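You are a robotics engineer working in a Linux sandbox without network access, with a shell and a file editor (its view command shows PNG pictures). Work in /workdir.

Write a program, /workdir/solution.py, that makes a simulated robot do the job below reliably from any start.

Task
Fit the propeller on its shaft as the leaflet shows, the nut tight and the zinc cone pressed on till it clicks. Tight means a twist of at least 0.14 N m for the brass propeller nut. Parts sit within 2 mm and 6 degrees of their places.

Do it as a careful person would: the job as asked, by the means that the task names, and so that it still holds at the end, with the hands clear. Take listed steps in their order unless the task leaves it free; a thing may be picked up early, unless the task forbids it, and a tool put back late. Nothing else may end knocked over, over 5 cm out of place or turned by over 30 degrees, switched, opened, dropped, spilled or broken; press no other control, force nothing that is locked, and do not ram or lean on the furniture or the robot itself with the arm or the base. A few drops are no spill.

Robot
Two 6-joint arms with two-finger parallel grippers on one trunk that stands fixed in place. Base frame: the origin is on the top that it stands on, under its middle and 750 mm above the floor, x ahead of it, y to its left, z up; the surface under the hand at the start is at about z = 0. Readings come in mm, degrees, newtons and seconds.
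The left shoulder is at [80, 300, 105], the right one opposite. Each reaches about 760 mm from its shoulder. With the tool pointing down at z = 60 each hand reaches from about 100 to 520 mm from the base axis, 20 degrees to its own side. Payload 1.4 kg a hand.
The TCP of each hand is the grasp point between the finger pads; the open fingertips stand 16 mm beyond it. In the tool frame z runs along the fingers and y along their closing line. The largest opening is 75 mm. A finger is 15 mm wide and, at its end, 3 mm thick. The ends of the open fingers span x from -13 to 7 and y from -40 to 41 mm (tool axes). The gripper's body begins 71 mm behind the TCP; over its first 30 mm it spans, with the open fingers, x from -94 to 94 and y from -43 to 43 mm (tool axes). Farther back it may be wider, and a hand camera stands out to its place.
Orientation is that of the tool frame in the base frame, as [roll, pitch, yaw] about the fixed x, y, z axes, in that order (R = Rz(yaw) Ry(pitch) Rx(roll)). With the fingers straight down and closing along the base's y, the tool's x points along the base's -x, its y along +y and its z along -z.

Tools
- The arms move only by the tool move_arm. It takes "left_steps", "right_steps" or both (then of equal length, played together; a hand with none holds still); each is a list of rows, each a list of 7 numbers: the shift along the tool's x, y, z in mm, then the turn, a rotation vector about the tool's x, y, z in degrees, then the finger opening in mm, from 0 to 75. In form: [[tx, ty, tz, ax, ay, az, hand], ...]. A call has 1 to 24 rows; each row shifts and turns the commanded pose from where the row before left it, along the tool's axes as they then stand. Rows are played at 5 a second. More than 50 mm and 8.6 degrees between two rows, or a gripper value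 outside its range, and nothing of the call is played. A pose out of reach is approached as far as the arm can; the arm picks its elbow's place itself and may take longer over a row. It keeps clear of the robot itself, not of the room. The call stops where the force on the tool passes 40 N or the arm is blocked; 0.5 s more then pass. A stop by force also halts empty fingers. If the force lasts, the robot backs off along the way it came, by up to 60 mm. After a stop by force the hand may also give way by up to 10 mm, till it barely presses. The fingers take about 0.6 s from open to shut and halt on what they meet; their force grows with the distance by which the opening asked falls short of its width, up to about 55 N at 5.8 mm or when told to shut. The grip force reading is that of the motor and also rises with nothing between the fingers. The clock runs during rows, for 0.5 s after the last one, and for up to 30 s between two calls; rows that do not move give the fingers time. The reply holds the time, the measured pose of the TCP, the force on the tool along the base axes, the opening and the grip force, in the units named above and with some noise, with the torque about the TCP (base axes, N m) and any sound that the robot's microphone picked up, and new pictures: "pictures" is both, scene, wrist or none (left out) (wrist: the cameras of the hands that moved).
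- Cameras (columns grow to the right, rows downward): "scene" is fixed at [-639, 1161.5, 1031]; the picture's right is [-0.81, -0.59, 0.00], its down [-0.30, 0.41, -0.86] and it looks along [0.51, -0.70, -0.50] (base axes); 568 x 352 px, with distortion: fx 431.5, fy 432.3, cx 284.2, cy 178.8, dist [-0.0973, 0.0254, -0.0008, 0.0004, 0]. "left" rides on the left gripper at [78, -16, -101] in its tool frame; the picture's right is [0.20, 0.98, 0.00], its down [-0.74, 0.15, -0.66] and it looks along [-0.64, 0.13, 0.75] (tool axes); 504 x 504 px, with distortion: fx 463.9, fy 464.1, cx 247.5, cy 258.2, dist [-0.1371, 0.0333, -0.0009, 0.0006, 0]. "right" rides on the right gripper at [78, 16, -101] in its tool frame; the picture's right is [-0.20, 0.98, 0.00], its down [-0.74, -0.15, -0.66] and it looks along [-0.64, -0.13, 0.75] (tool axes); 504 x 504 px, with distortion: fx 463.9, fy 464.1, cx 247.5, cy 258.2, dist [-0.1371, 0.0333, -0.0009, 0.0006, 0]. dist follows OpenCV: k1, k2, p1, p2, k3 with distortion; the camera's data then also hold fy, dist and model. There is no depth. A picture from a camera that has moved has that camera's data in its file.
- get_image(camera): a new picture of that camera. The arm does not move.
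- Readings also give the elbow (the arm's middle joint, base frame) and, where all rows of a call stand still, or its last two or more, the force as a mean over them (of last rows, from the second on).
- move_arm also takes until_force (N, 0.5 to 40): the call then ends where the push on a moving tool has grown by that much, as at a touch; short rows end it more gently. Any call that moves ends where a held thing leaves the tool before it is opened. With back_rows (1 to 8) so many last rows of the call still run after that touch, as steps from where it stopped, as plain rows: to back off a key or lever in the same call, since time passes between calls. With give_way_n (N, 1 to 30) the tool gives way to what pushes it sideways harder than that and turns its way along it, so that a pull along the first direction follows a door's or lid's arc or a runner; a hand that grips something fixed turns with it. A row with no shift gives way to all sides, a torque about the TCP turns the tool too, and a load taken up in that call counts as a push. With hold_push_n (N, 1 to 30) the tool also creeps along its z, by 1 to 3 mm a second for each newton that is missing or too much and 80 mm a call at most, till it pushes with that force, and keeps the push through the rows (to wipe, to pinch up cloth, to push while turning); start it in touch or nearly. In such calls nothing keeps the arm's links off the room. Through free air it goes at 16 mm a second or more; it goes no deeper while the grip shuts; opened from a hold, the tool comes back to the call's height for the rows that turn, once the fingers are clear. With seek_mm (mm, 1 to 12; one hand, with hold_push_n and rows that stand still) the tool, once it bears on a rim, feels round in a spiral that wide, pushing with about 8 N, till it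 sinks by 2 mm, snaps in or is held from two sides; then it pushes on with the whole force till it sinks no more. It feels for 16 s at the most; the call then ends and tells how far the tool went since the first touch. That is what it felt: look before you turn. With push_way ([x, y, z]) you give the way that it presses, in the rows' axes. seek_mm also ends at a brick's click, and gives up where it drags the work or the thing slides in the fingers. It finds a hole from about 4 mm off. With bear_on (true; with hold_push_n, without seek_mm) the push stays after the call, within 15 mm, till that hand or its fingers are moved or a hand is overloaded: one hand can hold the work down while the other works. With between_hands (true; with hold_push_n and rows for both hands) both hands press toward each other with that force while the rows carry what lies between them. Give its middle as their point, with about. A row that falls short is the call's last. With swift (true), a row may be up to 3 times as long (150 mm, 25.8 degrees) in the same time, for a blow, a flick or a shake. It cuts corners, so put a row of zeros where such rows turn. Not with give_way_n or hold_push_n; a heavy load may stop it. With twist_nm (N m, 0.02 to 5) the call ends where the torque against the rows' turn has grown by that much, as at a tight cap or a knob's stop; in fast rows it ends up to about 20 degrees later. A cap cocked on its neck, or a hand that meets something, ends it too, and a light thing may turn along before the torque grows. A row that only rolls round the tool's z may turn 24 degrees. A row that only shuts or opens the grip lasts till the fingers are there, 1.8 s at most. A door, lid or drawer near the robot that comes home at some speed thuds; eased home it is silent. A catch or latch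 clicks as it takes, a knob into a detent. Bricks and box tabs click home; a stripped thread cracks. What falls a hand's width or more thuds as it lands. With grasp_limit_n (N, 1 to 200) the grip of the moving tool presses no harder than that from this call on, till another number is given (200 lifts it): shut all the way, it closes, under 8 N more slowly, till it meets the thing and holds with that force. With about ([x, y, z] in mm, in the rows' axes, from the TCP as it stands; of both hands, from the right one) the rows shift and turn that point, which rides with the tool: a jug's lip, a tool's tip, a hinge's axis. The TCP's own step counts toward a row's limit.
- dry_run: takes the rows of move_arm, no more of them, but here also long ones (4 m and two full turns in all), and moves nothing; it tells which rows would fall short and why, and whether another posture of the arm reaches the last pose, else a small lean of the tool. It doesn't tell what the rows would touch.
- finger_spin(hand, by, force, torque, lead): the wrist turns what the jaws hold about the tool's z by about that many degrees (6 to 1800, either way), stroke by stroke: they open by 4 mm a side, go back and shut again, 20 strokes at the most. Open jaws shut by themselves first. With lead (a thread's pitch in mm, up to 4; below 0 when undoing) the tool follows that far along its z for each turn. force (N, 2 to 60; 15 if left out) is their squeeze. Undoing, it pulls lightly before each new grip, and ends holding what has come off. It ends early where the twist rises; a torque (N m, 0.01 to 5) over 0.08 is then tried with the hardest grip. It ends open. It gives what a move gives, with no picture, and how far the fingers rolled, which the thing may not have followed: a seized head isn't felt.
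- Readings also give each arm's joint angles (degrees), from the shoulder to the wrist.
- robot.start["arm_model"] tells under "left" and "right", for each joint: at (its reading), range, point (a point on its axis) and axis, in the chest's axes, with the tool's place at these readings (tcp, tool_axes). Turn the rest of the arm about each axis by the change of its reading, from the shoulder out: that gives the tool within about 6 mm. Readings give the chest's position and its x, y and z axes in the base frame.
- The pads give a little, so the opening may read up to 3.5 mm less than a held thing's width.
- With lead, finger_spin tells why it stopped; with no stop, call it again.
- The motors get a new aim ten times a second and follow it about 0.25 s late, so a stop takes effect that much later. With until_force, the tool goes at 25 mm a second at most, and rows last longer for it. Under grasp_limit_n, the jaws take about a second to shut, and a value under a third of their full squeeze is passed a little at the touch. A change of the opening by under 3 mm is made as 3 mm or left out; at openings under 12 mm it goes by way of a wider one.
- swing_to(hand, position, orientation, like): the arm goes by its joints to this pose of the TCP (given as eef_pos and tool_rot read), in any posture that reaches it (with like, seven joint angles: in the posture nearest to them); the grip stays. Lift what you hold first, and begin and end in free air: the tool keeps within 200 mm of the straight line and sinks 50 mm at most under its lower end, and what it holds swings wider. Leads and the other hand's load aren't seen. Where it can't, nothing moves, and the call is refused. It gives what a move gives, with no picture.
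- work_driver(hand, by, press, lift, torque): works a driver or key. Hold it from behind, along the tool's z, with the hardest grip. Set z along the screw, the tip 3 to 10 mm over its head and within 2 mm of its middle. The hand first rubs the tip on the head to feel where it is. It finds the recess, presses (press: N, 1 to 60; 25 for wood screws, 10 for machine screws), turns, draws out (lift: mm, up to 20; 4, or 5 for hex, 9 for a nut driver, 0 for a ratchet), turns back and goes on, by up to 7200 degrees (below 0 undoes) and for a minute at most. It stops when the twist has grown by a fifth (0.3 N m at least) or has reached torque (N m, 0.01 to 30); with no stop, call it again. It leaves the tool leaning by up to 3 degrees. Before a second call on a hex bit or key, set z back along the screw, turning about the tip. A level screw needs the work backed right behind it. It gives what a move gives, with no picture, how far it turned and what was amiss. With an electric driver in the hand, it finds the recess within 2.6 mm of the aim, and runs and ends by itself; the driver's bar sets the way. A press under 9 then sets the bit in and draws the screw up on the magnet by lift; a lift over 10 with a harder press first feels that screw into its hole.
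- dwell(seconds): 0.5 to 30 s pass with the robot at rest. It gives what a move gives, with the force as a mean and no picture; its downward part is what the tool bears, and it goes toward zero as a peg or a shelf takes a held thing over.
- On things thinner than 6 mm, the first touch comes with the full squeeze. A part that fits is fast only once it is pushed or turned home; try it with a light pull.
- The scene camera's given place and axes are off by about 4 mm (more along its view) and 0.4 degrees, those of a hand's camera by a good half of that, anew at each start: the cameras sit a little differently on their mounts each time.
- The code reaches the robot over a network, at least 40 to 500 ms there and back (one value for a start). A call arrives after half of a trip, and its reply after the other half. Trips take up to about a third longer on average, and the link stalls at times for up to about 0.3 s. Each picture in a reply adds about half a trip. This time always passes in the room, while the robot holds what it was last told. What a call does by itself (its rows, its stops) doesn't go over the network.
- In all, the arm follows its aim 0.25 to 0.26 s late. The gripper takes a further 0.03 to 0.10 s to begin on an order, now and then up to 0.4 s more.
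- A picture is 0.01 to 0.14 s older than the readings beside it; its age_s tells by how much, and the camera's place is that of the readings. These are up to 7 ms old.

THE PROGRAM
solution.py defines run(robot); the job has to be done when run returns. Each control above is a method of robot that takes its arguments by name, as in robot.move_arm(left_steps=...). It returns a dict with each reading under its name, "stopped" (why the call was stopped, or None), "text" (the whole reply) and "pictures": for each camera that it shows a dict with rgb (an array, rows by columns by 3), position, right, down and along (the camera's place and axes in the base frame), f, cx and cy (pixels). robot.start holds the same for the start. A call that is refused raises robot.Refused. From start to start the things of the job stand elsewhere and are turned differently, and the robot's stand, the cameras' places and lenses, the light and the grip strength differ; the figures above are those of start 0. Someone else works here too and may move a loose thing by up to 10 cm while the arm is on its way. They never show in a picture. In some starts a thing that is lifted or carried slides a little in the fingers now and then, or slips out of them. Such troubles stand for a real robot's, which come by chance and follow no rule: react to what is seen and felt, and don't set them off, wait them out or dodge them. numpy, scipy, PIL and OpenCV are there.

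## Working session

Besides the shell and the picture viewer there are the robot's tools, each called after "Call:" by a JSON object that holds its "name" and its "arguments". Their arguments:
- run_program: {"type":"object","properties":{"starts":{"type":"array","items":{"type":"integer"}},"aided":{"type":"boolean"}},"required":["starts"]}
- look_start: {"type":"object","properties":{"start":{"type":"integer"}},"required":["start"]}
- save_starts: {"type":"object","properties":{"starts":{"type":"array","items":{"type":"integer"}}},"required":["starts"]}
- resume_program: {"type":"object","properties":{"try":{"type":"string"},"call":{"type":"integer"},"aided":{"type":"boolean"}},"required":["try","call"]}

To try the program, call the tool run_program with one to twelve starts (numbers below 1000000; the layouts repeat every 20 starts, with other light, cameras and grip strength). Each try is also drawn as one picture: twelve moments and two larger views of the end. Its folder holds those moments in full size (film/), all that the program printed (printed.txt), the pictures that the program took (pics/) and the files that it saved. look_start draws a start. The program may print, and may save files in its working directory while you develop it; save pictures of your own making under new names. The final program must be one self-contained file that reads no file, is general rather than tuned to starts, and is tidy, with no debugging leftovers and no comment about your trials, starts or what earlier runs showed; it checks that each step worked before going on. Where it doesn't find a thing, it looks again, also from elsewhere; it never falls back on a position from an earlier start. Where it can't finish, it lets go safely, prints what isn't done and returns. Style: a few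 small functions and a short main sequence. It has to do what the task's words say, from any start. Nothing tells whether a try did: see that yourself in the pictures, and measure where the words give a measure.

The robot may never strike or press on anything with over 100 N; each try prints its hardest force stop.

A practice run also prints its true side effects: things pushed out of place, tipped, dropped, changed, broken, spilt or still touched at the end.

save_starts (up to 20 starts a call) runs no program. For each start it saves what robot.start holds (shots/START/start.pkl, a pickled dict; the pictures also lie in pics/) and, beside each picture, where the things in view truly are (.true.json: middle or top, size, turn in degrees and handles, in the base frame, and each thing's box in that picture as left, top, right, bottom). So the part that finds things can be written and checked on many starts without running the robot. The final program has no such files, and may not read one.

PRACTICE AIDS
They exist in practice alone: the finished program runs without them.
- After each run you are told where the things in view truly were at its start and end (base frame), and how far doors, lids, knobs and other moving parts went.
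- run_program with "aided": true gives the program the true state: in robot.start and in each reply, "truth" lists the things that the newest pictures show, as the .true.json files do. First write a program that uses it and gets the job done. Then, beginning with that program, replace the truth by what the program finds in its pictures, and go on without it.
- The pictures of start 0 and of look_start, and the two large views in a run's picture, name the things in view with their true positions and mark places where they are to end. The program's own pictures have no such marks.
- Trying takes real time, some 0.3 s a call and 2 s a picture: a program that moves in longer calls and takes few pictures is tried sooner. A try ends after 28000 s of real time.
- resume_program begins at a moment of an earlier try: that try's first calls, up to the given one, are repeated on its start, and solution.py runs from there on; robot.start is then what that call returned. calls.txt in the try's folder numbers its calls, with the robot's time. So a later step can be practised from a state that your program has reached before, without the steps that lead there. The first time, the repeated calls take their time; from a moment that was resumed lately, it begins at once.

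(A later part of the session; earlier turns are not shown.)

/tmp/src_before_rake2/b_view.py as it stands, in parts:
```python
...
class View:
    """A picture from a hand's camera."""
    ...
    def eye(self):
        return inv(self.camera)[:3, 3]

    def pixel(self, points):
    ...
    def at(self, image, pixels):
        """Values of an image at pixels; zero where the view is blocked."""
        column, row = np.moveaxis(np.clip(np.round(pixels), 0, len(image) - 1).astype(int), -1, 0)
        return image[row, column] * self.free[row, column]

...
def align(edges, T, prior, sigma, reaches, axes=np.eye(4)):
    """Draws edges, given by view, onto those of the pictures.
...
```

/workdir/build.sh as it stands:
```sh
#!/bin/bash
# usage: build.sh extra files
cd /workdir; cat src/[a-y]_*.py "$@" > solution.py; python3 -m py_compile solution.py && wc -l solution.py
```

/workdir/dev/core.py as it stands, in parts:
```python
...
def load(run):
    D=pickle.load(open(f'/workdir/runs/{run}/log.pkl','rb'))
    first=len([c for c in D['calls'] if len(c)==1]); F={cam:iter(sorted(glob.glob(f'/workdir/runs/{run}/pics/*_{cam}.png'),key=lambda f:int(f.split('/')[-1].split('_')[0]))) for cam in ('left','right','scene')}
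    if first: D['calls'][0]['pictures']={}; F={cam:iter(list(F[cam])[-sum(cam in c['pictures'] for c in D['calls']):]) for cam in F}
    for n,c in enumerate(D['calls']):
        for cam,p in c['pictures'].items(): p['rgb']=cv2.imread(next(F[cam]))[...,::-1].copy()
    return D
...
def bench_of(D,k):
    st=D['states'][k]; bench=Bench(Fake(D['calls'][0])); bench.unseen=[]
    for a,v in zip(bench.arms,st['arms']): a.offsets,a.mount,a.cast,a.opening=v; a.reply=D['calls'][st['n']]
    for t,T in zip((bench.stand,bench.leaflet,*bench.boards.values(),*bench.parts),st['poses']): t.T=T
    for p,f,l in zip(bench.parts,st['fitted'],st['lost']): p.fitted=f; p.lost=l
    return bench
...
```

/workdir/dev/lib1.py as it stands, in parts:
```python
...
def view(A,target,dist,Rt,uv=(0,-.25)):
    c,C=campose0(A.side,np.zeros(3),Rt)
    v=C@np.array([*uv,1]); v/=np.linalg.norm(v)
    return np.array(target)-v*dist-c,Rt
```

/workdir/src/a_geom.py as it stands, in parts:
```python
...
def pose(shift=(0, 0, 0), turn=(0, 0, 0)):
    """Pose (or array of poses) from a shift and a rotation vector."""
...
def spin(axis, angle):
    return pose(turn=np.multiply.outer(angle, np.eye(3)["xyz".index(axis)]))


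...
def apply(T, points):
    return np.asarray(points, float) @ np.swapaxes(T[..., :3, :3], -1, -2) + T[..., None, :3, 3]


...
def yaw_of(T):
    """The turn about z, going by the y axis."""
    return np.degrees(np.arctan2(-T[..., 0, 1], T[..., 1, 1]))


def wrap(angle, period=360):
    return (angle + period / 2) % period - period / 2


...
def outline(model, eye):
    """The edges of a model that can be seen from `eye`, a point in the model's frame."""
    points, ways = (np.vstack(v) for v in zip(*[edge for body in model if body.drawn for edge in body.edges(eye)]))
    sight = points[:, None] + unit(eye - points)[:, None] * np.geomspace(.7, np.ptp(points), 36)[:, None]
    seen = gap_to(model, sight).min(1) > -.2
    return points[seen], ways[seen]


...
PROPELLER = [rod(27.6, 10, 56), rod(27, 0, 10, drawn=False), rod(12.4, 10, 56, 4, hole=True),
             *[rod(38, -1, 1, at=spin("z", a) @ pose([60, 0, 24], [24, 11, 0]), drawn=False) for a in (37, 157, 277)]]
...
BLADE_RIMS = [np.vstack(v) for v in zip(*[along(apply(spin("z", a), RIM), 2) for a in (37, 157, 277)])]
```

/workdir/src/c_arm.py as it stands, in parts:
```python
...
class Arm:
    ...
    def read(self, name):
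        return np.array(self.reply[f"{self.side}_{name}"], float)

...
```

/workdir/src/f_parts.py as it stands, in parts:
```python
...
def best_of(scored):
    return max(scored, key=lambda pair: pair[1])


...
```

```bash
cd /workdir && cat src/a_geom.py src/b_view.py
```

```text
"""Fits the propeller: washer, propeller, sleeve, spacer, lock washer, nut and cone, in that order.

The things are found by fitting the edges of their shapes to the hand cameras' pictures; views of the shaft stand from
several sides also give each joint's offset. Each part is then picked up, seen in the fingers, lowered over the shaft
and seen on its seat before the next one is fetched. The blades are set as on the leaflet, the nut is turned until it
withstands the full twist, and the cone is pressed until it clicks.

Lengths are in mm, angles in degrees; a pose is a 4 x 4 matrix in the base frame.
"""
from functools import cached_property
from itertools import product

import cv2
import numpy as np
from numpy.linalg import inv, norm
from scipy.optimize import least_squares
from scipy.spatial.transform import Rotation

RANDOM = np.random.default_rng(1)


class Trouble(Exception):
    """A step did not work."""


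# ---------------------------------------------------------------- poses

def pose(shift=(0, 0, 0), turn=(0, 0, 0)):
    """Pose (or array of poses) from a shift and a rotation vector."""
    shift, turn = np.broadcast_arrays(np.asarray(shift, float), np.asarray(turn, float))
    T = np.zeros(shift.shape[:-1] + (4, 4))
    R = Rotation.from_rotvec(np.radians(turn).reshape(-1, 3)).as_matrix()
    T[..., :3, :3] = R.reshape(T.shape[:-2] + (3, 3))
    T[..., :3, 3], T[..., 3, 3] = shift, 1
    return T


def spin(axis, angle):
    return pose(turn=np.multiply.outer(angle, np.eye(3)["xyz".index(axis)]))


def up(height):
    return pose(np.multiply.outer(height, [0, 0, 1]))


def parts_of(T):
    """Shift and rotation vector of a pose, as six numbers."""
    turn = Rotation.from_matrix(T[..., :3, :3].reshape(-1, 3, 3)).as_rotvec(degrees=True)
    return np.concatenate([T[..., :3, 3], turn.reshape(T.shape[:-2] + (3,))], -1)


def apply(T, points):
    return np.asarray(points, float) @ np.swapaxes(T[..., :3, :3], -1, -2) + T[..., None, :3, 3]


def unit(v):
    return v / (norm(v, axis=-1, keepdims=True) + 1e-12)


def tilt_of(T):
    return np.degrees(np.arccos(np.clip(T[..., 2, 2], -1, 1)))


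def yaw_of(T):
    """The turn about z, going by the y axis."""
    return np.degrees(np.arctan2(-T[..., 0, 1], T[..., 1, 1]))


def wrap(angle, period=360):
    return (angle + period / 2) % period - period / 2


def grid(*axes):
    return np.stack(np.meshgrid(*axes, indexing="ij"), -1).reshape(-1, len(axes)).astype(float)


def along(corners, step):
    """Points about `step` apart on a broken line, and the line's direction at each."""
    corners = np.asarray(corners, float)
    legs = np.diff(corners, axis=0)
    ends = np.r_[0, np.cumsum(norm(legs, axis=1))]
    count = max(1, round(ends[-1] / step))
    s = (np.arange(count) + .5) * ends[-1] / count
    leg = np.searchsorted(ends, s) - 1
    return corners[leg] + unit(legs)[leg] * (s - ends[leg])[:, None], unit(legs)[leg]


# ---------------------------------------------------------------- shapes

class Body:
    """A round or many-sided solid (or hole) about z, given by (height, radius) pairs and placed by `at`.

    A four-sided one may be `longer` in y. Its edges are sampled `step` apart, and are looked for if it is `drawn`.
    """

    def __init__(self, profile, sides=0, hole=False, at=np.eye(4), longer=0, step=1.5, drawn=True):
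        profile = np.array(profile, float)
        self.z, self.r = profile.T
        self.sides, self.hole, self.at, self.longer, self.step, self.drawn = sides, hole, at, longer, step, drawn
        self.back = None if np.allclose(at, np.eye(4)) else inv(at)
        self.wall, self.wall_way = along(profile, .2)
        sharp = np.r_[True, np.abs(np.diff(np.arctan2(np.diff(self.r), np.diff(self.z)))) > .45, True]
        lines = [self.loop(z, r) for z, r in profile[sharp] if r > 2]
        if sides:
            lines += list(np.stack([self.loop(z, r)[1:] for z, r in profile], 1))
        self.creases = [along(line, step) for line in lines]

    def moved(self, T, drawn=True):
        profile = np.c_[self.z, self.r]
        return Body(profile, self.sides, self.hole, T @ self.at, self.longer, self.step, self.drawn and drawn)

    def loop(self, z, r):
        count = self.sides or 72
        a = (np.arange(count + 1) + .5) * 2 * np.pi / count
        r = r / np.cos(np.pi / count)
        return apply(self.at, np.c_[r * np.cos(a), r * np.sin(a) + self.longer * np.sign(np.sin(a)), 0 * a + z])

    def surface(self, step, inset=0):
        levels = np.linspace(0, len(self.wall) - 1, 2 + int(len(self.wall) / 5 / step), dtype=int)
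        return np.vstack([along(self.loop(z, max(r - inset, .1)), step)[0] for z, r in self.wall[levels]])

    def gap(self, points):
        """About how far the points lie outside; below zero inside."""
        points = points if self.back is None else apply(self.back, points)
        x, y, z = np.abs(points[..., 0]), np.abs(points[..., 1]), points[..., 2]
        if self.sides == 4:
            r = np.maximum(x, y - self.longer)
        else:
            r = np.maximum(x, .5 * x + .866 * y) if self.sides else np.sqrt(x * x + y * y)
        return np.maximum(r - np.interp(z, self.z, self.r), np.maximum(self.z[0] - z, z - self.z[-1]))

    def edges(self, eye):
        """Points and directions of the creases and of the outline as seen from `eye`."""
        if self.sides or self.hole:
            return self.creases
        (z, r), (dz, dr), e = self.wall.T, self.wall_way.T, apply(inv(self.at), [eye])[0]
        c = (r + dr / dz * (e[2] - z)) / np.hypot(e[0], e[1])
        z, r, dz, dr, c = (v[np.abs(c) < 1] for v in (z, r, dz, dr, c))
        found = list(self.creases)
        for side in (1, -1):
            a = np.arctan2(e[1], e[0]) + side * np.arccos(c)
            points = np.c_[r * np.cos(a), r * np.sin(a), z]
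            ways = unit(np.cross(np.c_[dz * np.cos(a), dz * np.sin(a), -dr], e - points))
            length = np.cumsum(norm(np.diff(points, axis=0, prepend=points[:1]), axis=1))
            kept = np.diff(np.round(length / self.step), prepend=0) > 0
            found.append((apply(self.at, points[kept]), ways[kept] @ self.at[:3, :3].T))
        return found


def gap_to(model, points):
    gap = np.inf
    for body in model:
        gap = np.maximum(gap, -body.gap(points)) if body.hole else np.minimum(gap, body.gap(points))
    return gap


def outline(model, eye):
    """The edges of a model that can be seen from `eye`, a point in the model's frame."""
    points, ways = (np.vstack(v) for v in zip(*[edge for body in model if body.drawn for edge in body.edges(eye)]))
    sight = points[:, None] + unit(eye - points)[:, None] * np.geomspace(.7, np.ptp(points), 36)[:, None]
    seen = gap_to(model, sight).min(1) > -.2
    return points[seen], ways[seen]


def rod(radius, low, high, sides=0, **options):
    return Body([(low, radius), (high, radius)], sides, **options)


def disc(radius, low, high):
    """A disc whose rims are a little rounded."""
    return Body([(low + .2, radius - .3), (low + 1.1, radius), (high - 1.1, radius), (high - .2, radius - .3)])


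def ring(outer, height, inner, chamfer):
    bore = [(0, inner + chamfer), (chamfer, inner), (height - chamfer, inner), (height, inner + chamfer)]
    return [disc(outer, 0, height), Body(bore, hole=True)]


SHAFT = Body([(47.6, 8), (124, 8), (126.2, 5.9), (158.6, 5.9), (160, 4.8)])
BOSS = Body([(12.1, 40.7), (18.1, 40.7), (21.9, 33.3), (43.4, 28.6)], step=2.5)
BOLTS = [rod(6, 12.1, 20, at=pose(at)) for at in grid([-63.2, 63.2], [-53, 53], [0])]
STAND = [rod(80, 0, 12.1, 4, longer=-10, step=4), BOSS, rod(12.4, 43.4, 47.6), SHAFT,
         *[rod(8.8, 12.1, 13.2, at=bolt.at, step=3) for bolt in BOLTS]]
LETTERING = grid(np.arange(-40, 41), np.arange(-60, -53), [14])
BOARD = [rod(130, 0, 9, 4, longer=-10, step=4)]
PEGS = {"left": [rod(7, 9, 21, at=pose([10, 0, 0]))],
        "right": [rod(10, 9, 22, at=pose([-30, 70, 0])), *[rod(6, 9, 17, at=pose([70, y, 0])) for y in (70, -70)]]}
LEAFLET = [rod(141, -3, 0, 4, longer=69, step=6, at=pose([-48, 0, 132.5], [0, -70, 0]))]
DOME = np.sin(np.radians(np.arange(0, 90, 1.5)))
CONE = [Body([(0, 16.15), *zip(10 + 22.3 * DOME, 16.15 * (1 - DOME ** 2) ** .65)]),
        Body([(0, 7.5), (1.3, 6.2), (18, 6.2)], hole=True)]
NUT = [rod(12.72, 0, 12, 6), rod(6.2, 0, 12, hole=True)]
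SLEEVE = [Body([(0, 9.4), (3, 11.6), (44.5, 11.6)], 4), disc(20, 44.2, 53.1), rod(9.1, 0, 2, 4, hole=True),
          Body([(0, 8.4), (52, 8.4), (53.1, 9.5)], hole=True)]
PROPELLER = [rod(27.6, 10, 56), rod(27, 0, 10, drawn=False), rod(12.4, 10, 56, 4, hole=True),
             *[rod(38, -1, 1, at=spin("z", a) @ pose([60, 0, 24], [24, 11, 0]), drawn=False) for a in (37, 157, 277)]]
SWEEP = np.radians(np.arange(-140, 111, 5))
RIM = [51.9, -10.3, 20.4] + np.c_[np.cos(SWEEP), np.sin(SWEEP), np.cos(2 * SWEEP), np.sin(2 * SWEEP)] @ [
    [36.7, 7.2, -5.2], [6.9, 35.3, 16.2], [2.6, -10.3, -.5], [8.6, 6.3, -1.9]]
BLADE_RIMS = [np.vstack(v) for v in zip(*[along(apply(spin("z", a), RIM), 2) for a in (37, 157, 277)])]


# ---------------------------------------------------------------- pictures

# Sections of a finger in the tool frame: z, least x, greatest x, inner and outer y beyond half the opening.
FINGER = np.array([[16, -4.9, 6, 0, 2.76], [2.6, -17, 6, 0, 5.16], [-10.9, -29.5, 6, .86, 7.57],
                   [-19.5, -37.2, 6, 1.38, 11], [-47, -62, 6, 3.1, 22.6], [-60, -72, 6, 3.5, 24]])
MOUNTS = {1: pose([78, -16, -100], [-34.35, -27.96, 74.7]), -1: pose([78, 16, -100], [-29.53, -36.25, 96.82])}
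BLIND_ROW = 430
# Colours as log(red / green) and log(blue / green).
COLOURS = {"table": [(-.21, .05)], "wood": [(.195, -.37), (.1, -.29), (.27, -.52)],
           "blue": [(-.22, .19), (-.38, .28), (-.11, .16)], "grey": [(-.06, .02), (.02, -.08)],
           "brass": [(.24, -.75), (.07, -.55), (.4, -1.3)], "orange": [(.5, -.38), (.72, -.7), (.85, -1.2)]}


def chroma(rgb):
    logs = np.log(cv2.GaussianBlur(rgb, (0, 0), 1).astype(np.float32) + 6)
    return logs[..., [0, 2]] - logs[..., 1:2]


def colour_cast(rgb):
    """How far a camera's colours are off, going by the table and the boards."""
    offsets = np.vstack([chroma(rgb)[:300:3, ::3].reshape(-1, 2) - COLOURS[name][0] for name in ("table", "wood")])
    casts = grid(*2 * [np.arange(-.15, .151, .01)])
    return max(casts, key=lambda cast: np.exp(-((offsets - cast) ** 2).sum(1) / .03 ** 2).sum())


def finger_corners(opening):
    """Corners by finger, section and corner."""
    z, far, near, inner, outer = FINGER.T
    corners = np.stack([np.c_[x, y + opening / 2, z] for x, y in
                        ((far, inner), (near, inner), (near, outer), (far, outer))], 1)
    return np.stack([corners, corners * [1, -1, 1]])


def finger_edges(opening, step, sections=len(FINGER)):
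    lines = []
    for finger in finger_corners(opening)[:, :sections]:
        lines += [*np.swapaxes(finger, 0, 1), finger[0, [0, 1, 2, 3, 0]]]
    return [np.vstack(v) for v in zip(*[along(line, step) for line in lines])]


class View:
    """A picture from a hand's camera."""

    def __init__(self, picture, arm=None):
        self.rgb, self.arm = picture["rgb"], arm
        self.K = np.array([[picture["f"], 0, picture["cx"]], [0, picture["fy"], picture["cy"]], [0, 0, 1]])
        self.dist = np.array(picture["dist"], float)
        smooth = cv2.GaussianBlur(np.sqrt(self.rgb.astype(np.float32) + 8) * 16, (0, 0), .8)
        self.slopes = [cv2.Sobel(smooth, -1, dx, 1 - dx, scale=1 / 8) for dx in (1, 0)]
        self.free = np.zeros(self.rgb.shape[:2], np.uint8)
        self.free[3:BLIND_ROW, 3:-3] = 1
        self.camera = np.eye(4)
        if arm:
            self.q = arm.now()
            self.place()
            hue = chroma(self.rgb) - arm.cast.astype(np.float32)
            self.colours = np.argmin([np.min([(hue[..., 0] - r) ** 2 + (hue[..., 1] - b) ** 2 for r, b in shades], 0)
                                      for shades in COLOURS.values()], 0).astype(np.uint8)
            fingers = self.finger_mask(float(arm.read("gripper_width")), arm.hand(self.q))
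            self.free &= 1 - cv2.dilate(fingers, np.ones((7, 7)))

    def place(self):
        """Takes up the arm's latest calibration."""
        self.camera = inv(self.arm.hand(self.q) @ self.arm.mount)
        return self.camera

    def mask(self, colour):
        return (self.colours == list(COLOURS).index(colour)).astype(np.float32)

    def eye(self):
        return inv(self.camera)[:3, 3]

    def pixel(self, points):
        p = apply(self.camera, points)
        depth = np.maximum(p[..., 2], 1)
        x, y = p[..., 0] / depth, p[..., 1] / depth
        k1, k2, p1, p2, _ = self.dist
        r2 = np.minimum(x * x + y * y, 1.5)
        scale = 1 + r2 * (k1 + r2 * k2) + 2 * (p1 * y + p2 * x)
        return np.stack([x * scale + p2 * r2, y * scale + p1 * r2], -1) * np.diag(self.K)[:2] + self.K[:2, 2]

    def ray(self, pixels):
        xy = cv2.undistortPoints(np.array(pixels, float).reshape(-1, 1, 2), self.K, self.dist)[:, 0]
        return unit(np.c_[xy, np.ones(len(xy))] @ self.camera[:3, :3])

    def on_level(self, pixels, height):
        rays = self.ray(pixels)
        return self.eye() + rays * (height - self.eye()[2]) / np.minimum(rays[:, 2:], -.01)

    def at(self, image, pixels):
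        """Values of an image at pixels; zero where the view is blocked."""
        column, row = np.moveaxis(np.clip(np.round(pixels), 0, len(image) - 1).astype(int), -1, 0)
        return image[row, column] * self.free[row, column]

    def hull(self, points):
        return cv2.fillConvexPoly(np.zeros_like(self.free), cv2.convexHull(np.int32(self.pixel(points))), 1)

    def hide(self, points):
        """Leaves out what lies behind these points."""
        self.free &= 1 - cv2.dilate(self.hull(points), np.ones((5, 5)))

    def finger_mask(self, opening, hand):
        mask = np.zeros_like(self.free)
        for finger in finger_corners(opening):
            for section in range(len(finger) - 1):
                cuts = np.linspace(finger[section], finger[section + 1], 4)
                for k in range(3):
                    pixels = self.pixel(apply(hand, cuts[k:k + 2].reshape(-1, 3)))
                    cv2.fillConvexPoly(mask, cv2.convexHull(np.int32(pixels * 16)), 1, 8, 4)
        return mask

    def edge(self, pixels, normals):
        """Contrast across the given normals."""
        where = pixels.astype(np.float32)
        gx, gy = (cv2.remap(g, where, None, cv2.INTER_CUBIC) for g in self.slopes)
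        nx, ny = normals[..., :1], normals[..., 1:]
        contrast = norm(gx * nx + gy * ny, axis=-1) - norm(gx * ny - gy * nx, axis=-1)
        return np.maximum(contrast, 0) * self.at(self.free, pixels)

    @cached_property
    def contrasts(self):
        """How clear an edge there is at or beside each pixel, for eight directions."""
        (gx, gy), angles = self.slopes, np.arange(8) * np.pi / 8
        across = np.array([norm(gx * np.float32(np.cos(a)) + gy * np.float32(np.sin(a)), axis=-1) for a in angles])
        across = np.maximum(across - np.roll(across, 4, 0), 0) * self.free
        return np.array([cv2.dilate(np.uint8(255 * g / (g + 6)), np.ones((2, 2))) for g in across])

    def trace(self, T, points, ways):
        """Pixels of edge points, and the edges' normals in the picture."""
        pixels = self.pixel(apply(T, points))
        way = unit(self.pixel(apply(T, points + .2 * ways)) - pixels)
        return pixels, way[:, ::-1] * [-1, 1]

    def nearest_edges(self, pixels, normals, reach):
        """Distance along each normal to a nearby edge in the picture, and how clear that edge is."""
        offsets = np.arange(-reach - .5, reach + .6, .5)
        g = self.edge(pixels[:, None] + offsets[:, None] * normals[:, None], normals[:, None])
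        mid = g[:, 1:-1]
        merit = (mid >= g[:, :-2]) * (mid > g[:, 2:]) * mid / (mid + 6) * np.exp(-(offsets[1:-1] / reach) ** 2)
        i, j = np.arange(len(g)), merit.argmax(1)
        a, b, c = g[i, j], g[i, j + 1], g[i, j + 2]
        distance = offsets[j + 1] + np.clip(.25 * (a - c) / np.minimum(a - 2 * b + c, -1e-6), -.5, .5)
        return distance, (merit[i, j] > 0) * b * b / (b * b + 16)

    def outline(self, model, T):
        points, ways = outline(model, apply(inv(T), [self.eye()])[0])
        free = self.at(self.free, self.pixel(apply(T, points))) > 0
        return points[free], ways[free]


def pull(view, edges, T, reach):
    """For each edge point: how it moves across its edge with the pose, how far off it lies, and how clear that is."""
    pixels, normals = view.trace(T, *edges)
    moved = view.pixel(apply(T, edges[0] + .05 * np.eye(3)[:, None]))
    slope = ((moved - pixels) * normals).sum(-1).T / .05
    return np.c_[slope, np.radians(np.cross(edges[0], slope))], *view.nearest_edges(pixels, normals, reach)


def align(edges, T, prior, sigma, reaches, axes=np.eye(4)):
    """Draws edges, given by view, onto those of the pictures.

    `sigma` is how far they may leave `prior`, along and about `axes`.
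    Gives the pose, the share of the edges that match, and the information matrix.
    """
    scaled = np.kron(np.eye(2), axes[:3, :3].T @ T[:3, :3]) / np.array(sigma, float)[:, None]
    weight = scaled.T @ scaled
    views = [view for view in edges if len(edges[view][0]) >= 12]
    if not views:
        return T, 0., weight
    for reach in reaches:
        J, distance, clear = map(np.concatenate, zip(*[pull(view, edges[view], T, reach) for view in views]))
        back, step = parts_of(inv(T) @ prior), np.zeros(6)
        for scale in (1, .5, .25, .2):
            w = clear / (1 + ((distance - J @ step) / max(.5, reach * scale)) ** 2) ** 2
            info = J.T @ (J * w[:, None]) + weight
            step = np.linalg.solve(info, J.T @ (w * distance) + weight @ back)
        T = T @ pose(step[:3], step[3:])
    return T, float(np.mean(clear * np.exp(-(distance - J @ step) ** 2))), info


def fit(views, model, T, sigma, reaches=((6, 4, 3), (3, 2, 2)), axes=np.eye(4)):
    prior = T
    for stage in reaches:
        T, score, info = align({view: view.outline(model, T) for view in views}, T, prior, sigma, stage, axes)
    return T, score, info


def snap(view, model, T, radius):
    """Shifts a model across the picture, by up to `radius` mm, to where its edges match best."""
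    pixels, normals = view.trace(T, *view.outline(model, T))
    if len(pixels) < 12:
        return T, 0.
    middle, distance = pixels.mean(0), norm(T[:3, 3] - view.eye())
    reach = radius * view.K[0, 0] / distance
    shifts = grid(*2 * [np.linspace(-reach, reach, 2 * int(np.clip(reach / 3, 10, 25)) + 1)])
    column, row = np.clip(np.round(pixels + shifts[:, None]), 0, len(view.rgb) - 1).astype(int).T
    way = np.round(np.arctan2(normals[:, 1], normals[:, 0]) * 8 / np.pi).astype(int) % 8
    scores = view.contrasts[way[:, None], row, column].sum(0) / len(pixels) / 255
    rays = view.ray([middle, middle + shifts[scores.argmax()]])
    return pose(distance * (rays[1] - rays[0])) @ T, scores.max()


def find_mount(picture, sign):
    """The camera's pose on the hand, from where the open fingers show."""
    view, hand = View(picture), inv(MOUNTS[sign])
    points, ways = finger_edges(OPEN, 1.2, sections=4)
    for reaches in ((16, 12, 8), (5, 3, 2, 2)):
        mask, (pixels, normals) = view.finger_mask(OPEN, hand), view.trace(hand, points, ways)
        rim = view.at(mask, pixels + 1.5 * normals) != view.at(mask, pixels - 1.5 * normals)
        hand = align({view: (points[rim], ways[rim])}, hand, inv(MOUNTS[sign]), (4, 4, 4, .2, .2, .2), reaches)[0]
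    return inv(hand)
```

```bash
cd /workdir && cat src/c_arm.py src/d_plan.py src/e_find.py; cat dev/x_res.py dev/res.py dev/drop.py; cat dev/blade6.py
```

```text
# ---------------------------------------------------------------- the arms

UPPER_ARM, FOREARM, WRIST = 264, 252.2, 74
SHOULDER, ELBOW_BEND = (20, 105), 13.75
WRIST_TO_TCP = pose([44, 0, 166.3])
TCP_TO_PADS = pose([2.7, 0, -3.8])
LOWEST, HIGHEST = np.array([[-140, -80, 25, -85, -80, -113], [140, 112, 168, 85, 80, 113]])
JOINT_SPREAD = np.array([1.7, .8, .8, 1.7, 1.7, 2.2])
OPEN, PINCH = 75, np.array([.5, 0, 12])


def tool(place, yaw=0, pitch=0):
    """A hand at `place`, its fingers raised by `pitch` from straight down toward the direction `yaw`."""
    return pose(place) @ spin("z", yaw) @ spin("y", 180 - np.asarray(pitch))


def joints_of(T, base):
    """Joint angles for poses of the TCP; NaN where the arm is too short."""
    wrist = (T @ inv(WRIST_TO_TCP))[..., :3, 3] - base
    swing = np.arctan2(wrist[..., 1], wrist[..., 0])
    R = spin("z", -np.degrees(swing)) @ T
    slope = np.arctan2(R[..., 0, 2], R[..., 2, 2]) % (2 * np.pi)
    out = np.hypot(wrist[..., 0], wrist[..., 1]) - SHOULDER[0] - WRIST * np.sin(slope)
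    high = wrist[..., 2] - SHOULDER[1] - WRIST * np.cos(slope)
    cos = (out ** 2 + high ** 2 - UPPER_ARM ** 2 - FOREARM ** 2) / (2 * UPPER_ARM * FOREARM)
    bend = np.arccos(np.where(np.abs(cos) <= 1, cos, np.nan))
    lean = np.arctan2(out, high) - np.arctan2(FOREARM * np.sin(bend), UPPER_ARM + FOREARM * np.cos(bend))
    bend = bend + np.radians(ELBOW_BEND)
    side, roll = -np.arcsin(np.clip(R[..., 1, 2], -1, 1)), np.arctan2(R[..., 1, 0], R[..., 1, 1])
    return np.degrees(np.stack([swing, lean, bend, slope - lean - bend, side, roll], -1))


def links_of(q, base):
    """Frames of the elbow, the forearm's end and the TCP for joint angles."""
    q = np.moveaxis(q, -1, 0)
    shoulder = pose(base) @ spin("z", q[0]) @ pose([SHOULDER[0], 0, SHOULDER[1]])
    elbow = shoulder @ spin("y", q[1]) @ up(UPPER_ARM)
    end = elbow @ spin("y", q[2] - ELBOW_BEND) @ up(FOREARM)
    wrist = end @ spin("y", q[3] + ELBOW_BEND) @ up(WRIST)
    return elbow, end, wrist @ spin("x", q[4]) @ spin("z", q[5]) @ WRIST_TO_TCP


def rows_through(poses, opening):
    return [[*map(float, row), float(opening)] for row in parts_of(inv(poses[:-1]) @ poses[1:])]


class Arm:
    """One arm. Its poses are those of the real fingers: the readings, corrected by the joints' offsets."""

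    def __init__(self, robot, side):
        self.robot, self.side, self.reply = robot, side, robot.start
        self.sign = 1 if side == "left" else -1
        self.base = np.array([60, 300 * self.sign, 0.])
        self.offsets, self.opening, self.heard, self.failed = np.zeros(6), OPEN, "", []
        self.mount = find_mount(robot.start["pictures"][side], self.sign)
        self.cast = colour_cast(robot.start["pictures"][side]["rgb"])

    def read(self, name):
        return np.array(self.reply[f"{self.side}_{name}"], float)

    def reading(self):
        turn = Rotation.from_euler("xyz", self.read("tool_rot"), degrees=True)
        return pose(self.read("eef_pos"), turn.as_rotvec(degrees=True))

    def joints(self, T):
        return joints_of(T @ inv(TCP_TO_PADS), self.base) - self.offsets

    def hand(self, q):
        return links_of(q + self.offsets, self.base)[2] @ TCP_TO_PADS

    def now(self):
        return joints_of(self.reading(), self.base)

    def pose(self):
        return self.hand(self.now())

    def spare(self, T):
        """Degrees left to the nearest joint limit; below zero out of reach."""
        q = self.joints(T)
        return np.nan_to_num(np.minimum(q - LOWEST, HIGHEST - q).min(-1), nan=-99)

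    def bearing(self, point):
        return np.degrees(np.arctan2(*(point - self.base)[1::-1]))

    def holding(self):
        return self.opening == 0 and self.read("gripper_width") > 10

    def play(self, rows, **options):
        """Plays rows. False if they end at a force or twist that was asked for; any other stop is trouble."""
        for first in range(0, len(rows), 24):
            try:
                self.reply = self.robot.move_arm(**{self.side + "_steps": rows[first:first + 24]}, **options)
            except self.robot.Refused as refusal:
                raise Trouble(f"a move was refused: {refusal}") from refusal
            self.heard += self.reply.get("heard") or ""
            if self.reply["stopped"]:
                if "asked" not in self.reply["stopped"]:
                    raise Trouble(self.reply["stopped"])
                return False
        return True

    def follow(self, path, speed=35, **options):
        """Moves along joint angles, `speed` mm a row at most."""
        path = np.vstack([self.now(), path])
        if np.isnan(path).any():
            raise Trouble("a move is out of reach")
        steps = parts_of(inv(self.hand(path[:-1])) @ self.hand(path[1:]))
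        length = np.r_[0, np.cumsum(np.maximum(norm(steps[:, :3], axis=1) / speed, norm(steps[:, 3:], axis=1) / 7))]
        at = np.linspace(0, length[-1], int(length[-1]) + 2)
        path = np.stack([np.interp(at, length, q) for q in path.T], 1)
        return self.play(rows_through(links_of(path, self.base)[2], self.opening), **options)

    def slide(self, T, speed=20, **options):
        """Moves the fingers in a straight line."""
        here = self.pose()
        way = parts_of(inv(here) @ T) * np.linspace(0, 1, 9)[1:, None]
        return self.follow(self.joints(here @ pose(way[:, :3], way[:, 3:])), speed, **options)

    def sink(self, depth, speed, force):
        """Goes straight down, or until the push has grown by `force`."""
        return self.slide(up(-depth) @ self.pose(), speed, until_force=force)

    def approach(self, T):
        """Comes down to a pose exactly. Each try ends the same way, so that the joints' friction acts alike."""
        goal = self.joints(T)
        back = self.joints(up(4) @ T) - goal
        back += np.sign(back) * np.maximum([.3, 0, 0, .8, .8, .8] - np.abs(back), 0)
        self.slide(up(4) @ T)
        for _ in range(4):
            path = np.array([self.now(), goal + back, goal + back, goal + back / 2, goal])
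            self.play(rows_through(links_of(path, self.base)[2], self.opening))
            if norm(apply(self.pose(), [PINCH]) - apply(T, [PINCH])) < .4:
                return

    def fingers(self, opening):
        self.opening = opening
        self.play([[0, 0, 0, 0, 0, 0, float(opening)]])
        return float(self.read("gripper_width"))

    def look(self):
        self.play([[0, 0, 0, 0, 0, 0, float(self.opening)]], pictures="wrist")
        return View(self.reply["pictures"][self.side], self)


# ---------------------------------------------------------------- keeping clear

class Thing:
    """Something on the bench: how it looks, the room it takes, and its pose once that is known."""

    def __init__(self, name, model, colour=None, solid=None, T=None, margin=0):
        self.name, self.model, self.colour, self.T, self.margin = name, model, colour, T, margin
        self.solid = [body for body in solid or model if not body.hole]
        self.skin = np.vstack([body.surface(max(5, body.r.max() / 4)) for body in self.solid])


def hand_balls(arm, opening):
    """Centres and radii of balls that fill the hand, in the tool frame."""
    corners = finger_corners(opening)
    cuts = np.concatenate([corners, (corners[:, 1:] + corners[:, :-1]) / 2], 1)
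    groups = [(np.linspace(cuts[:, :, [0, 3]], cuts[:, :, [1, 2]], 4).reshape(-1, 3), 0),
              (grid(np.linspace(-94, 8, 11), np.linspace(-56, 56, 5), [-66]), 8),
              (grid([-78, -44, -10], [-42, 0, 42], [-90]), 18),
              (grid([-44], [0], [-120, -145]), 36), (grid([-44], [0], [-170]), 52),
              (apply(arm.mount, grid([-19, 0, 19], [-19, 0, 19], [-21, -2])), 7),
              (np.linspace(arm.mount[:3, 3] - [0, 0, 20], [-5, 0, -150], 5), 9)]
    return np.vstack([g[0] for g in groups]), np.concatenate([np.full(len(c), r) for c, r in groups])


def clearance(centres, radii, things):
    """Least gap between each set of balls and the things; counted up to 30 mm."""
    radii = np.broadcast_to(radii, centres.shape[:-1])
    bottoms = centres[..., 2] - radii
    gaps = np.full(bottoms.shape, 30.)
    for thing in things:
        if thing.T is not None:
            low = bottoms < apply(thing.T, thing.skin)[:, 2].max() + 30
            gap = gap_to(thing.solid, apply(inv(thing.T), centres[low])) - radii[low] - thing.margin
            gaps[low] = np.minimum(gaps[low], gap)
    return gaps.min(-1)


def room(arm, q, things, opening=None, load=None):
    """Clearance of the arm at joint angles q; `load` holds points of what it carries."""
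    centres, radii = hand_balls(arm, opening or max(arm.opening, arm.read("gripper_width")))
    if load is not None:
        centres, radii = np.vstack([centres, load]), np.r_[radii, np.zeros(len(load))]
    elbow, end, _ = links_of(q, arm.base)
    forearm = np.linspace(elbow[..., :3, 3], end[..., :3, 3], 5, axis=-2)
    return clearance(np.concatenate([apply(arm.hand(q), centres), forearm], -2), np.r_[radii, np.full(5, 42)], things)


def route(arm, goal, things, load=None):
    """A smooth path of joint angles to the goal that keeps clear of things."""
    ends = np.array([arm.now(), arm.joints(goal)])
    straight = np.linspace(*ends, 4)
    length = norm(np.diff(apply(arm.hand(straight), [[0, 0, 0], [80, 0, -100]]), axis=0), axis=-1).sum(0).max()
    t = np.linspace(0, 1, int(length / 16) + 6)[:, None]
    blend = np.c_[(1 - t) ** 3, 3 * t * (1 - t) ** 2, 3 * t * t * (1 - t), t ** 3]
    first, last = room(arm, ends, things, load=load)
    wanted = np.minimum(np.minimum(first + .15 * length * t, last + .15 * length * (1 - t)), 22)[:, 0] - 2
    best, tries = straight, straight[None]
    for spread in (2, 3, 3, 4, 6, 8, 11, 15, 20, *np.geomspace(25, 6, 12)):
        lack = np.maximum(wanted - room(arm, blend @ tries, things, load=load), 0)
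        k = (lack.max(1) + lack.mean(1) + .02 * norm(tries - straight, axis=(1, 2))).argmin()
        best, worst = tries[k], lack[k].max()
        if worst < 1:
            break
        tries = np.repeat(best[None], 30, 0)
        tries[1:, 1:3] = np.clip(best[1:3] + spread * RANDOM.normal(size=(29, 2, 6)), LOWEST, HIGHEST)
    if worst > 10:
        raise Trouble(f"there is no free way for the {arm.side} hand")
    return blend @ best


def travel(arm, goal, things, load=None):
    arm.follow(route(arm, goal, things, load))


def hidden(target, eyes, screens):
    return clearance(np.linspace(target, eyes, 24, axis=-2)[..., 2:, :], 10, screens) < 0


def viewpoints(arm, target, things, screens, distance, yaw, pitch):
    """Hand poses that show the target past the screens, those nearest to the wish first."""
    sights = unit(np.array([[0, -.12, 1], [0, -.36, 1], [.3, -.32, 1], [-.3, -.32, 1]]))
    scales = [.85, 1, 1.2, 1.45, 1.8]
    yaws, pitches, scale, sight = grid(np.arange(-135, 136, 15), np.arange(-30, 46, 5), scales, range(4)).T
    hands = tool([0, 0, 0], arm.bearing(target) + yaws, pitches)
    before_camera = distance * scale[:, None] * sights[sight.astype(int)]
    hands[:, :3, 3] = target - apply(hands @ arm.mount, before_camera[:, None])[:, 0]
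    cost = np.abs(yaws - yaw) / 30 + np.abs(pitches - pitch) / 12 + 6 * np.abs(np.log(scale)) + 2 * (sight > 0)
    hands = hands[np.argsort(cost + 8 * hidden(target, (hands @ arm.mount)[:, :3, 3], screens))]
    hands = hands[arm.spare(hands) > 2][:300]
    return hands[room(arm, arm.joints(hands), things) > 20]


# ---------------------------------------------------------------- finding the large things

WORK_AREA = np.arange(70, 580, 2.), np.arange(-560, 561, 2.)


def spots(view, mask, size, level):
    """Places at the height `level` where the mask has a patch of about that size, the clearest first."""
    points = grid(*WORK_AREA, [level])
    patch = view.at(mask, view.pixel(points)).reshape(len(WORK_AREA[0]), -1)
    merit = cv2.GaussianBlur(patch, (0, 0), size / 6) - cv2.GaussianBlur(patch, (0, 0), size / 3)
    peak = ((merit == cv2.dilate(merit, np.ones((int(size / 3),) * 2))) & (merit > .1)).ravel()
    return points[peak][np.argsort(-merit.ravel()[peak])]


def nudged(T, x):
    """Poses shifted and turned about their own origin, along the base axes."""
    return pose(T[:3, 3] + x[..., :3], x[..., 3:]) @ pose(-T[:3, 3]) @ T


def hunt(views, thing, T, spread):
    """Moves a slab about until it covers its colour in the views and leaves as little of it outside as it can."""
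    slab = thing.model[0]
    rims = [along(slab.loop(slab.z[-1], slab.r[0] + out), 22)[0] for out in (-40, -18, -6, 6, 18, 40)]
    points, signs = np.vstack(rims), np.repeat([1, 1, 1, -1, -1, -1], [len(rim) for rim in rims])
    images = [2 * view.mask(thing.colour) - 1 for view in views]
    tries = RANDOM.normal(size=(1500, 6)) * spread
    for _ in range(9):
        placed = apply(nudged(T, tries), points)
        merit = sum(view.at(image + .6, view.pixel(placed)) @ signs for view, image in zip(views, images))
        best = tries[np.argsort(((tries / spread) ** 2).sum(1) - merit)[:30]]
        tries = RANDOM.multivariate_normal(best.mean(0), 1.5 * np.cov(best.T), 300)
    return nudged(T, best.mean(0))


def sight(view, thing, guesses, trust):
    """A measurement of where a thing stands before the camera, with its weights; None if it doesn't show."""
    fits = [fit([view], thing.model, T, (12, 12, 12, 5, 5, 5), ((14, 10, 8), (6, 4, 3), (3, 2, 2))) for T in guesses]
    T, score, info = max(fits, key=lambda f: f[1], default=(None, 0, None))
    if score > .53:
        spread = inv(info) / trust + np.diag([.6, .6, .6, .15, .15, .15]) ** 2
        return view, thing, view.camera @ T, inv(np.linalg.cholesky(spread))


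def sight_stand(view, stand):
    """Works in a picture whose pose is still some degrees off."""
    guesses = [hunt([view], stand, pose(spot - [0, 0, 12], [0, 0, yaw]), (30, 30, 15, 3, 3, 20))
               for spot in spots(view, view.mask(stand.colour), 220, 12)[:1] for yaw in range(0, 180, 30)]
    return sight(view, stand, guesses + ([] if stand.T is None else [stand.T]), .25)


def calibrate(arms, sights):
    """Fits the joints' offsets, and the places of the things that lie flat on the table, to the measurements."""
    firsts = {thing: inv(view.camera) @ seen for view, thing, seen, _ in sights[::-1]}

    def misfit(x):
        for arm, offsets in zip(arms, x[:12].reshape(2, 6)):
            arm.offsets = offsets
        for thing, (px, py, yaw) in zip(firsts, x[12:].reshape(-1, 3)):
            thing.T = pose([px, py, 0], [0, 0, yaw])
        errors = [arm.offsets / JOINT_SPREAD for arm in arms]
        for view, thing, seen, weights in sights:
            error = inv(seen) @ view.place() @ thing.T
            errors.append(weights @ parts_of(error if error[0, 0] > 0 else error @ spin("z", 180)))
        return np.concatenate(errors)

    start = np.concatenate([arm.offsets for arm in arms] + [parts_of(T)[[0, 1, 5]] for T in firsts.values()])
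    misfit(least_squares(misfit, start, loss="soft_l1", max_nfev=15).x)


def run(robot):
    STATE = STARTS[min(STARTS, key=lambda t: abs(t - robot.start['t']))]
    robot = Rec(robot)
    bench = restore(robot, STATE); k = STATE['k']
    if STATE['drop']:
        arm = getattr(bench, STATE['drop']); bench.out = {arm}; arm.opening = 60
        part = bench.parts[k]; part.T, part.lost = pose(arm.pose()[:3, 3]), True
    try:
        for part in bench.parts[k:k + STATE['count']]:
            log('==', part.name); STATES.append(state_of(bench))
            if not persist(fit_part, bench, part): raise Trouble('failed')
            if part in bench.parts[1:5]: persist(set_blades, bench, bench.parts[1])
        log('== DONE', time.process_time())
    except (Trouble, robot.Refused) as trouble: log('!! FAILED', trouble); print('FAILED')
    except Exception: import traceback; log('!! FAILED', traceback.format_exc()); print('CRASH')
    clear_hands(bench)
    robot.save(states=STATES, notes=save_notes(), poses=POSES)
ATTEMPTS = 3
# usage: res.py run,k,count[,call,side] ... [extra files]
import sys,pickle,base64,subprocess
extra=[x for x in sys.argv[1:] if x.endswith('.py')]; S={}
for a in [x.split(',') for x in sys.argv[1:] if x not in extra]:
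    D=pickle.load(open(f'/workdir/runs/{a[0]}/log.pkl','rb')); k=int(a[1]); st=dict([s for s in D['states'] if sum(s['fitted'])==k][0],k=k,count=int(a[2]),drop=None)
    if len(a)>3: st.update(n=int(a[3]),drop=a[4])
    S[D['calls'][st['n']]['t']]=st; print(a[0],'resume at call',st['n'])
open('/workdir/dev/state.py','w').write(f"\nimport base64\nSTARTS = pickle.loads(base64.b64decode({base64.b64encode(pickle.dumps(S))}))\n")
subprocess.run(['/workdir/build.sh','dev/rec.py','dev/state.py','dev/x_res.py',*extra])


# ---- stress test: lets each part fall once on its way
DROPPED = {}
_go = Bench.go
def go_and_drop(self, arm, hand, part=None, hold=None):
    rng = DROPPED.setdefault('rng', np.random.default_rng(int(abs(self.stand.T[0, 3]) * 1000)))
    if part is None or DROPPED.get(part.name, 0) >= 1:
        return _go(self, arm, hand, part, hold)
    DROPPED[part.name] = DROPPED.get(part.name, 0) + 1
    play = arm.play
    def dropping(rows, **options):
        if len(rows) < 5: return play(rows, **options)
        k = int(rng.integers(0, max(1, min(len(rows), 24) * .95)))
        rows = rows[:k] + [r[:6] + [min(75, part.width + 10.)] for r in rows[k:k + 3]]
        arm.play = play
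        play(rows); arm.opening = part.opening; log('   DROP', part.name, k, arm.pose()[:3, 3])
        raise Trouble('test drop')
    arm.play = dropping
    try: _go(self, arm, hand, part, hold)
    finally: arm.play = play
Bench.go = go_and_drop
ATTEMPTS = 6
exec(open('/workdir/dev/core.py').read())
t=np.radians(np.arange(-140,111,5))
def f(x):
    P=apply(inv(pose(x[:3],[x[3],x[4],0])),RIM); return np.r_[np.hypot(P[:,0],P[:,1])-x[5],P[:,2]]
s=least_squares(f,[60,0,24,24,11,38]); print(s.x, np.abs(s.fun).max())
for b in (rod(38,-1,1,at=pose([60,0,24],[24,11,0])), rod(39,-1.5,1.5,at=pose([59,-2,22.5],[23,8,0]))): print(b.gap(RIM).max(), RIM[:,2].min(), RIM[:,2].max(), b.surface(3)[:,2].max(), b.surface(3)[:,2].min())
rng=np.random.default_rng(0); res={}
def see(view,T0):
    fits=[]
    for T in T0@spin("z", np.arange(-55, 61, 5)):
        shown = view.at(view.free, view.pixel(apply(T, BLADE_RIMS[0]))) > 0
        edges = [np.vstack([rims[shown], hub]) for rims, hub in zip(BLADE_RIMS, view.outline(PROPELLER[:1], T))]
        fits.append(align({view: edges}, T, T, (4, 4, 2, .5, .5, 6), (12, 8, 5, 3, 2))[:2])
    T,s=best_of(fits); return T,s,max(sc for U,sc in fits if abs(wrap(yaw_of(U)-yaw_of(T),120))>4)
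for run in sorted(sum([glob.glob(f'/workdir/runs/{p}_*') for p in ('044','045','048','050','053')],[])):
    run=run.split('/')[-1]; D=load(run)
    sy=[t['yaw'] for c in D['calls'] for t in c.get('truth',[]) if 'shaft stand' in t['name']][-1]; nut=0
    for n,side,fn,name,T in D['poses']:
        names=['','propeller','sleeve','spacer','lock washer','nut']
        if fn=='see_on_shaft' and name in names:
            c=D['calls'][n]; tp=[t for t in c.get('truth',[]) if 'white prop' in t['name']]
            if not tp or side not in c['pictures']: continue
            nut+=name=='nut'
            if nut>1: continue
            bench=bench_of(D,names.index(name)+1); part=bench.parts[names.index(name)]
            if abs(T[2,3]-part.seat)>4+10*nut: continue
            arm=bench.left if side=='left' else bench.right; arm.reply=c; v=View(c['pictures'][side],arm)
            y=yaw_of(bench.stand.T)+180*(abs(wrap(yaw_of(bench.stand.T)-sy))>90)+tp[0]['yaw']-sy+90
            P=bench.parts[1]; near=norm(v.eye()-P.T[:3,3])<230; t=time.time()
            U,s,w=see(v,pose(P.T[:3,3])@spin('z',y+rng.uniform(-12,12)*(1 if near else 4)))
            res.setdefault('near' if near else 'far',[]).append((wrap(yaw_of(U)-y),s,w,time.time()-t,norm((U-T)[:2,3]),norm((P.T-T)[:2,3]),U[2,3]))
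for k,r in res.items():
    r=np.array(r); print(k,len(r),'err mean %.2f sd %.2f max %.2f'%(r[:,0].mean(),r[:,0].std(),abs(r[:,0]).max()),'score min %.2f mean %.2f'%(r[:,1].min(),r[:,1].mean()),'wrong max %.2f'%r[:,2].max(),'margin',(r[:,1]-r[:,2]).min(), 'time %.1f'%r[:,3].max(),'xy',r[:,4].mean().round(2),r[:,4].max().round(2),'prior',r[:,5].max().round(1),'z',r[:,6].min().round(1),r[:,6].max().round(1))
```

```bash
cd /workdir && cp -r src dev/src_055 && cat > dev/blade7.py <<'EOF'
exec(open('/workdir/dev/core.py').read())
rng=np.random.default_rng(0); res={}
def see(view,T0):
    fits=[]
    for T in T0@spin("z", np.arange(-55, 61, 5)):
        rims = [v[view.at(view.free, view.pixel(apply(T, BLADE_RIMS[0]))) > 0] for v in BLADE_RIMS]
        edges = [np.vstack(v) for v in zip(rims, view.outline(PROPELLER[:1], T))]
        T = align({view: edges}, T, T, (4, 4, 2, .5, .5, 6), (12, 8, 5, 3, 2))[0]
        fits.append((T, align({view: rims}, T, T, (.1,.1,.1,.1,.1,.3), (2,))[1]))
    T,s=best_of(fits); return T,s,max(sc for U,sc in fits if abs(wrap(yaw_of(U)-yaw_of(T),120))>4)
for run in sorted(sum([glob.glob(f'/workdir/runs/{p}_*') for p in ('044','045','048','050','053')],[])):
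    run=run.split('/')[-1]; D=load(run)
    sy=[t['yaw'] for c in D['calls'] for t in c.get('truth',[]) if 'shaft stand' in t['name']][-1]; nut=0
    for n,side,fn,name,T in D['poses']:
        names=['','propeller','sleeve','spacer','lock washer','nut']
        if fn=='see_on_shaft' and name in names:
            c=D['calls'][n]; tp=[t for t in c.get('truth',[]) if 'white prop' in t['name']]
            if not tp or side not in c['pictures']: continue
            nut+=name=='nut'
            if nut>1: continue
            bench=bench_of(D,names.index(name)+1); part=bench.parts[names.index(name)]
            if abs(T[2,3]-part.seat)>4+10*nut: continue
            arm=bench.left if side=='left' else bench.right; arm.reply=c; v=View(c['pictures'][side],arm)
            y=yaw_of(bench.stand.T)+180*(abs(wrap(yaw_of(bench.stand.T)-sy))>90)+tp[0]['yaw']-sy+90
            P=bench.parts[1]; near=norm(v.eye()-P.T[:3,3])<230; t=time.time()
            U,s,w=see(v,pose(P.T[:3,3])@spin('z',y+rng.uniform(-12,12)*(1 if near else 4)))
            res.setdefault('near' if near else 'far',[]).append((wrap(yaw_of(U)-y),s,w,time.time()-t,norm((U-T)[:2,3]),norm((P.T-T)[:2,3]),U[2,3]))
for k,r in res.items():
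    r=np.array(r); print(k,len(r),'err mean %.2f sd %.2f max %.2f'%(r[:,0].mean(),r[:,0].std(),abs(r[:,0]).max()),'score min %.2f mean %.2f'%(r[:,1].min(),r[:,1].mean()),'wrong max %.2f'%r[:,2].max(),'margin',(r[:,1]-r[:,2]).min(), 'time %.1f'%r[:,3].max(),'xy',r[:,4].mean().round(2),r[:,4].max().round(2),'prior',r[:,5].max().round(1),'z',r[:,6].min().round(1),r[:,6].max().round(1))
EOF
cat dev/core.py; ./build.sh dev/rec.py && time python3 dev/blade7.py
```

```text
import glob,pickle,json,sys,time
for f in sorted(glob.glob('/workdir/src/[a-y]_*.py')): exec(compile(open(f).read(),f,'exec'))
np.set_printoptions(suppress=True,linewidth=200,precision=2)
class Fake:
    def __init__(s,st): s.start=pickle.load(open(f'/workdir/shots/{st%20}/start.pkl','rb')) if isinstance(st,int) else st
def truths(st):
    T={}
    for f in glob.glob(f'/workdir/shots/{st%20}/pics/*.true.json'):
        d=json.load(open(f)); d=d.get('things',d) if isinstance(d,dict) else d
        for t in d: T[t['name']]=t
    return T
def draw(view,model,T,im=None,col=(255,0,0),s=1):
    im=cv2.resize(view.rgb,None,fx=s,fy=s,interpolation=cv2.INTER_CUBIC) if im is None else im
    P,D=view.outline(model,T)
    for u in view.pixel(apply(T,P)): cv2.circle(im,tuple(np.int32(((u+.5)*s-.5)*16)),10,col,-1,cv2.LINE_AA,4)
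    return im
def sheet(ims,cols,size=None,out='/workdir/pics/m.png'):
    ims=[cv2.resize(i,(size,size),interpolation=cv2.INTER_AREA) if size else i for i in ims]
    ims=[np.ascontiguousarray(i[::-1,::-1]) for i in ims]
    for k,i in enumerate(ims): cv2.putText(i,str(k),(3,13),0,.45,(255,255,0),1)
    ims+=[0*ims[0]]*(-len(ims)%cols)
    cv2.imwrite(out,np.vstack([np.hstack(ims[k:k+cols]) for k in range(0,len(ims),cols)])[...,::-1])
def load(run):
    D=pickle.load(open(f'/workdir/runs/{run}/log.pkl','rb'))
    first=len([c for c in D['calls'] if len(c)==1]); F={cam:iter(sorted(glob.glob(f'/workdir/runs/{run}/pics/*_{cam}.png'),key=lambda f:int(f.split('/')[-1].split('_')[0]))) for cam in ('left','right','scene')}
    if first: D['calls'][0]['pictures']={}; F={cam:iter(list(F[cam])[-sum(cam in c['pictures'] for c in D['calls']):]) for cam in F}
    for n,c in enumerate(D['calls']):
        for cam,p in c['pictures'].items(): p['rgb']=cv2.imread(next(F[cam]))[...,::-1].copy()
    return D
def views_of(D,offsets=None):
    arms={s:Arm(Fake(D['calls'][0]),s) for s in ('left','right')}; out=[]
    if offsets:
        for s in arms: arms[s].offsets=offsets[s]
    for n,c in enumerate(D['calls']):
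        for cam,p in c['pictures'].items():
            if cam!='scene':
                arms[cam].reply=c; v=View(p,arms[cam]); v.n=n; v.reply=c; out.append(v)
    return arms,out
def alltruth(D):
    T={}
    for c in D['calls'][::-1]:
        for t in c.get('truth',[]): T[t['name']]=t
    return T
def bench_of(D,k):
    st=D['states'][k]; bench=Bench(Fake(D['calls'][0])); bench.unseen=[]
    for a,v in zip(bench.arms,st['arms']): a.offsets,a.mount,a.cast,a.opening=v; a.reply=D['calls'][st['n']]
    for t,T in zip((bench.stand,bench.leaflet,*bench.boards.values(),*bench.parts),st['poses']): t.T=T
    for p,f,l in zip(bench.parts,st['fitted'],st['lost']): p.fitted=f; p.lost=l
    return bench
log=print; note=lambda *a:None; truth=lambda *a:None; KEY={p.name:p.name for p in make_parts()}; true_offset=lambda *a:None
1696 solution.py
far 90 err mean 0.06 sd 0.44 max 1.00 score min 0.67 mean 0.75 wrong max 0.23 margin 0.4770709601145505 time 0.4 xy 0.63 1.69 prior 3.3 z 56.7 59.8
near 21 err mean 0.09 sd 0.52 max 1.00 score min 0.37 mean 0.52 wrong max 0.19 margin 0.21942619044406442 time 0.3 xy 0.22 0.85 prior 3.6 z 58.1 59.1
real	3m23.572s
user	3m20.545s
sys	0m0.820s
```

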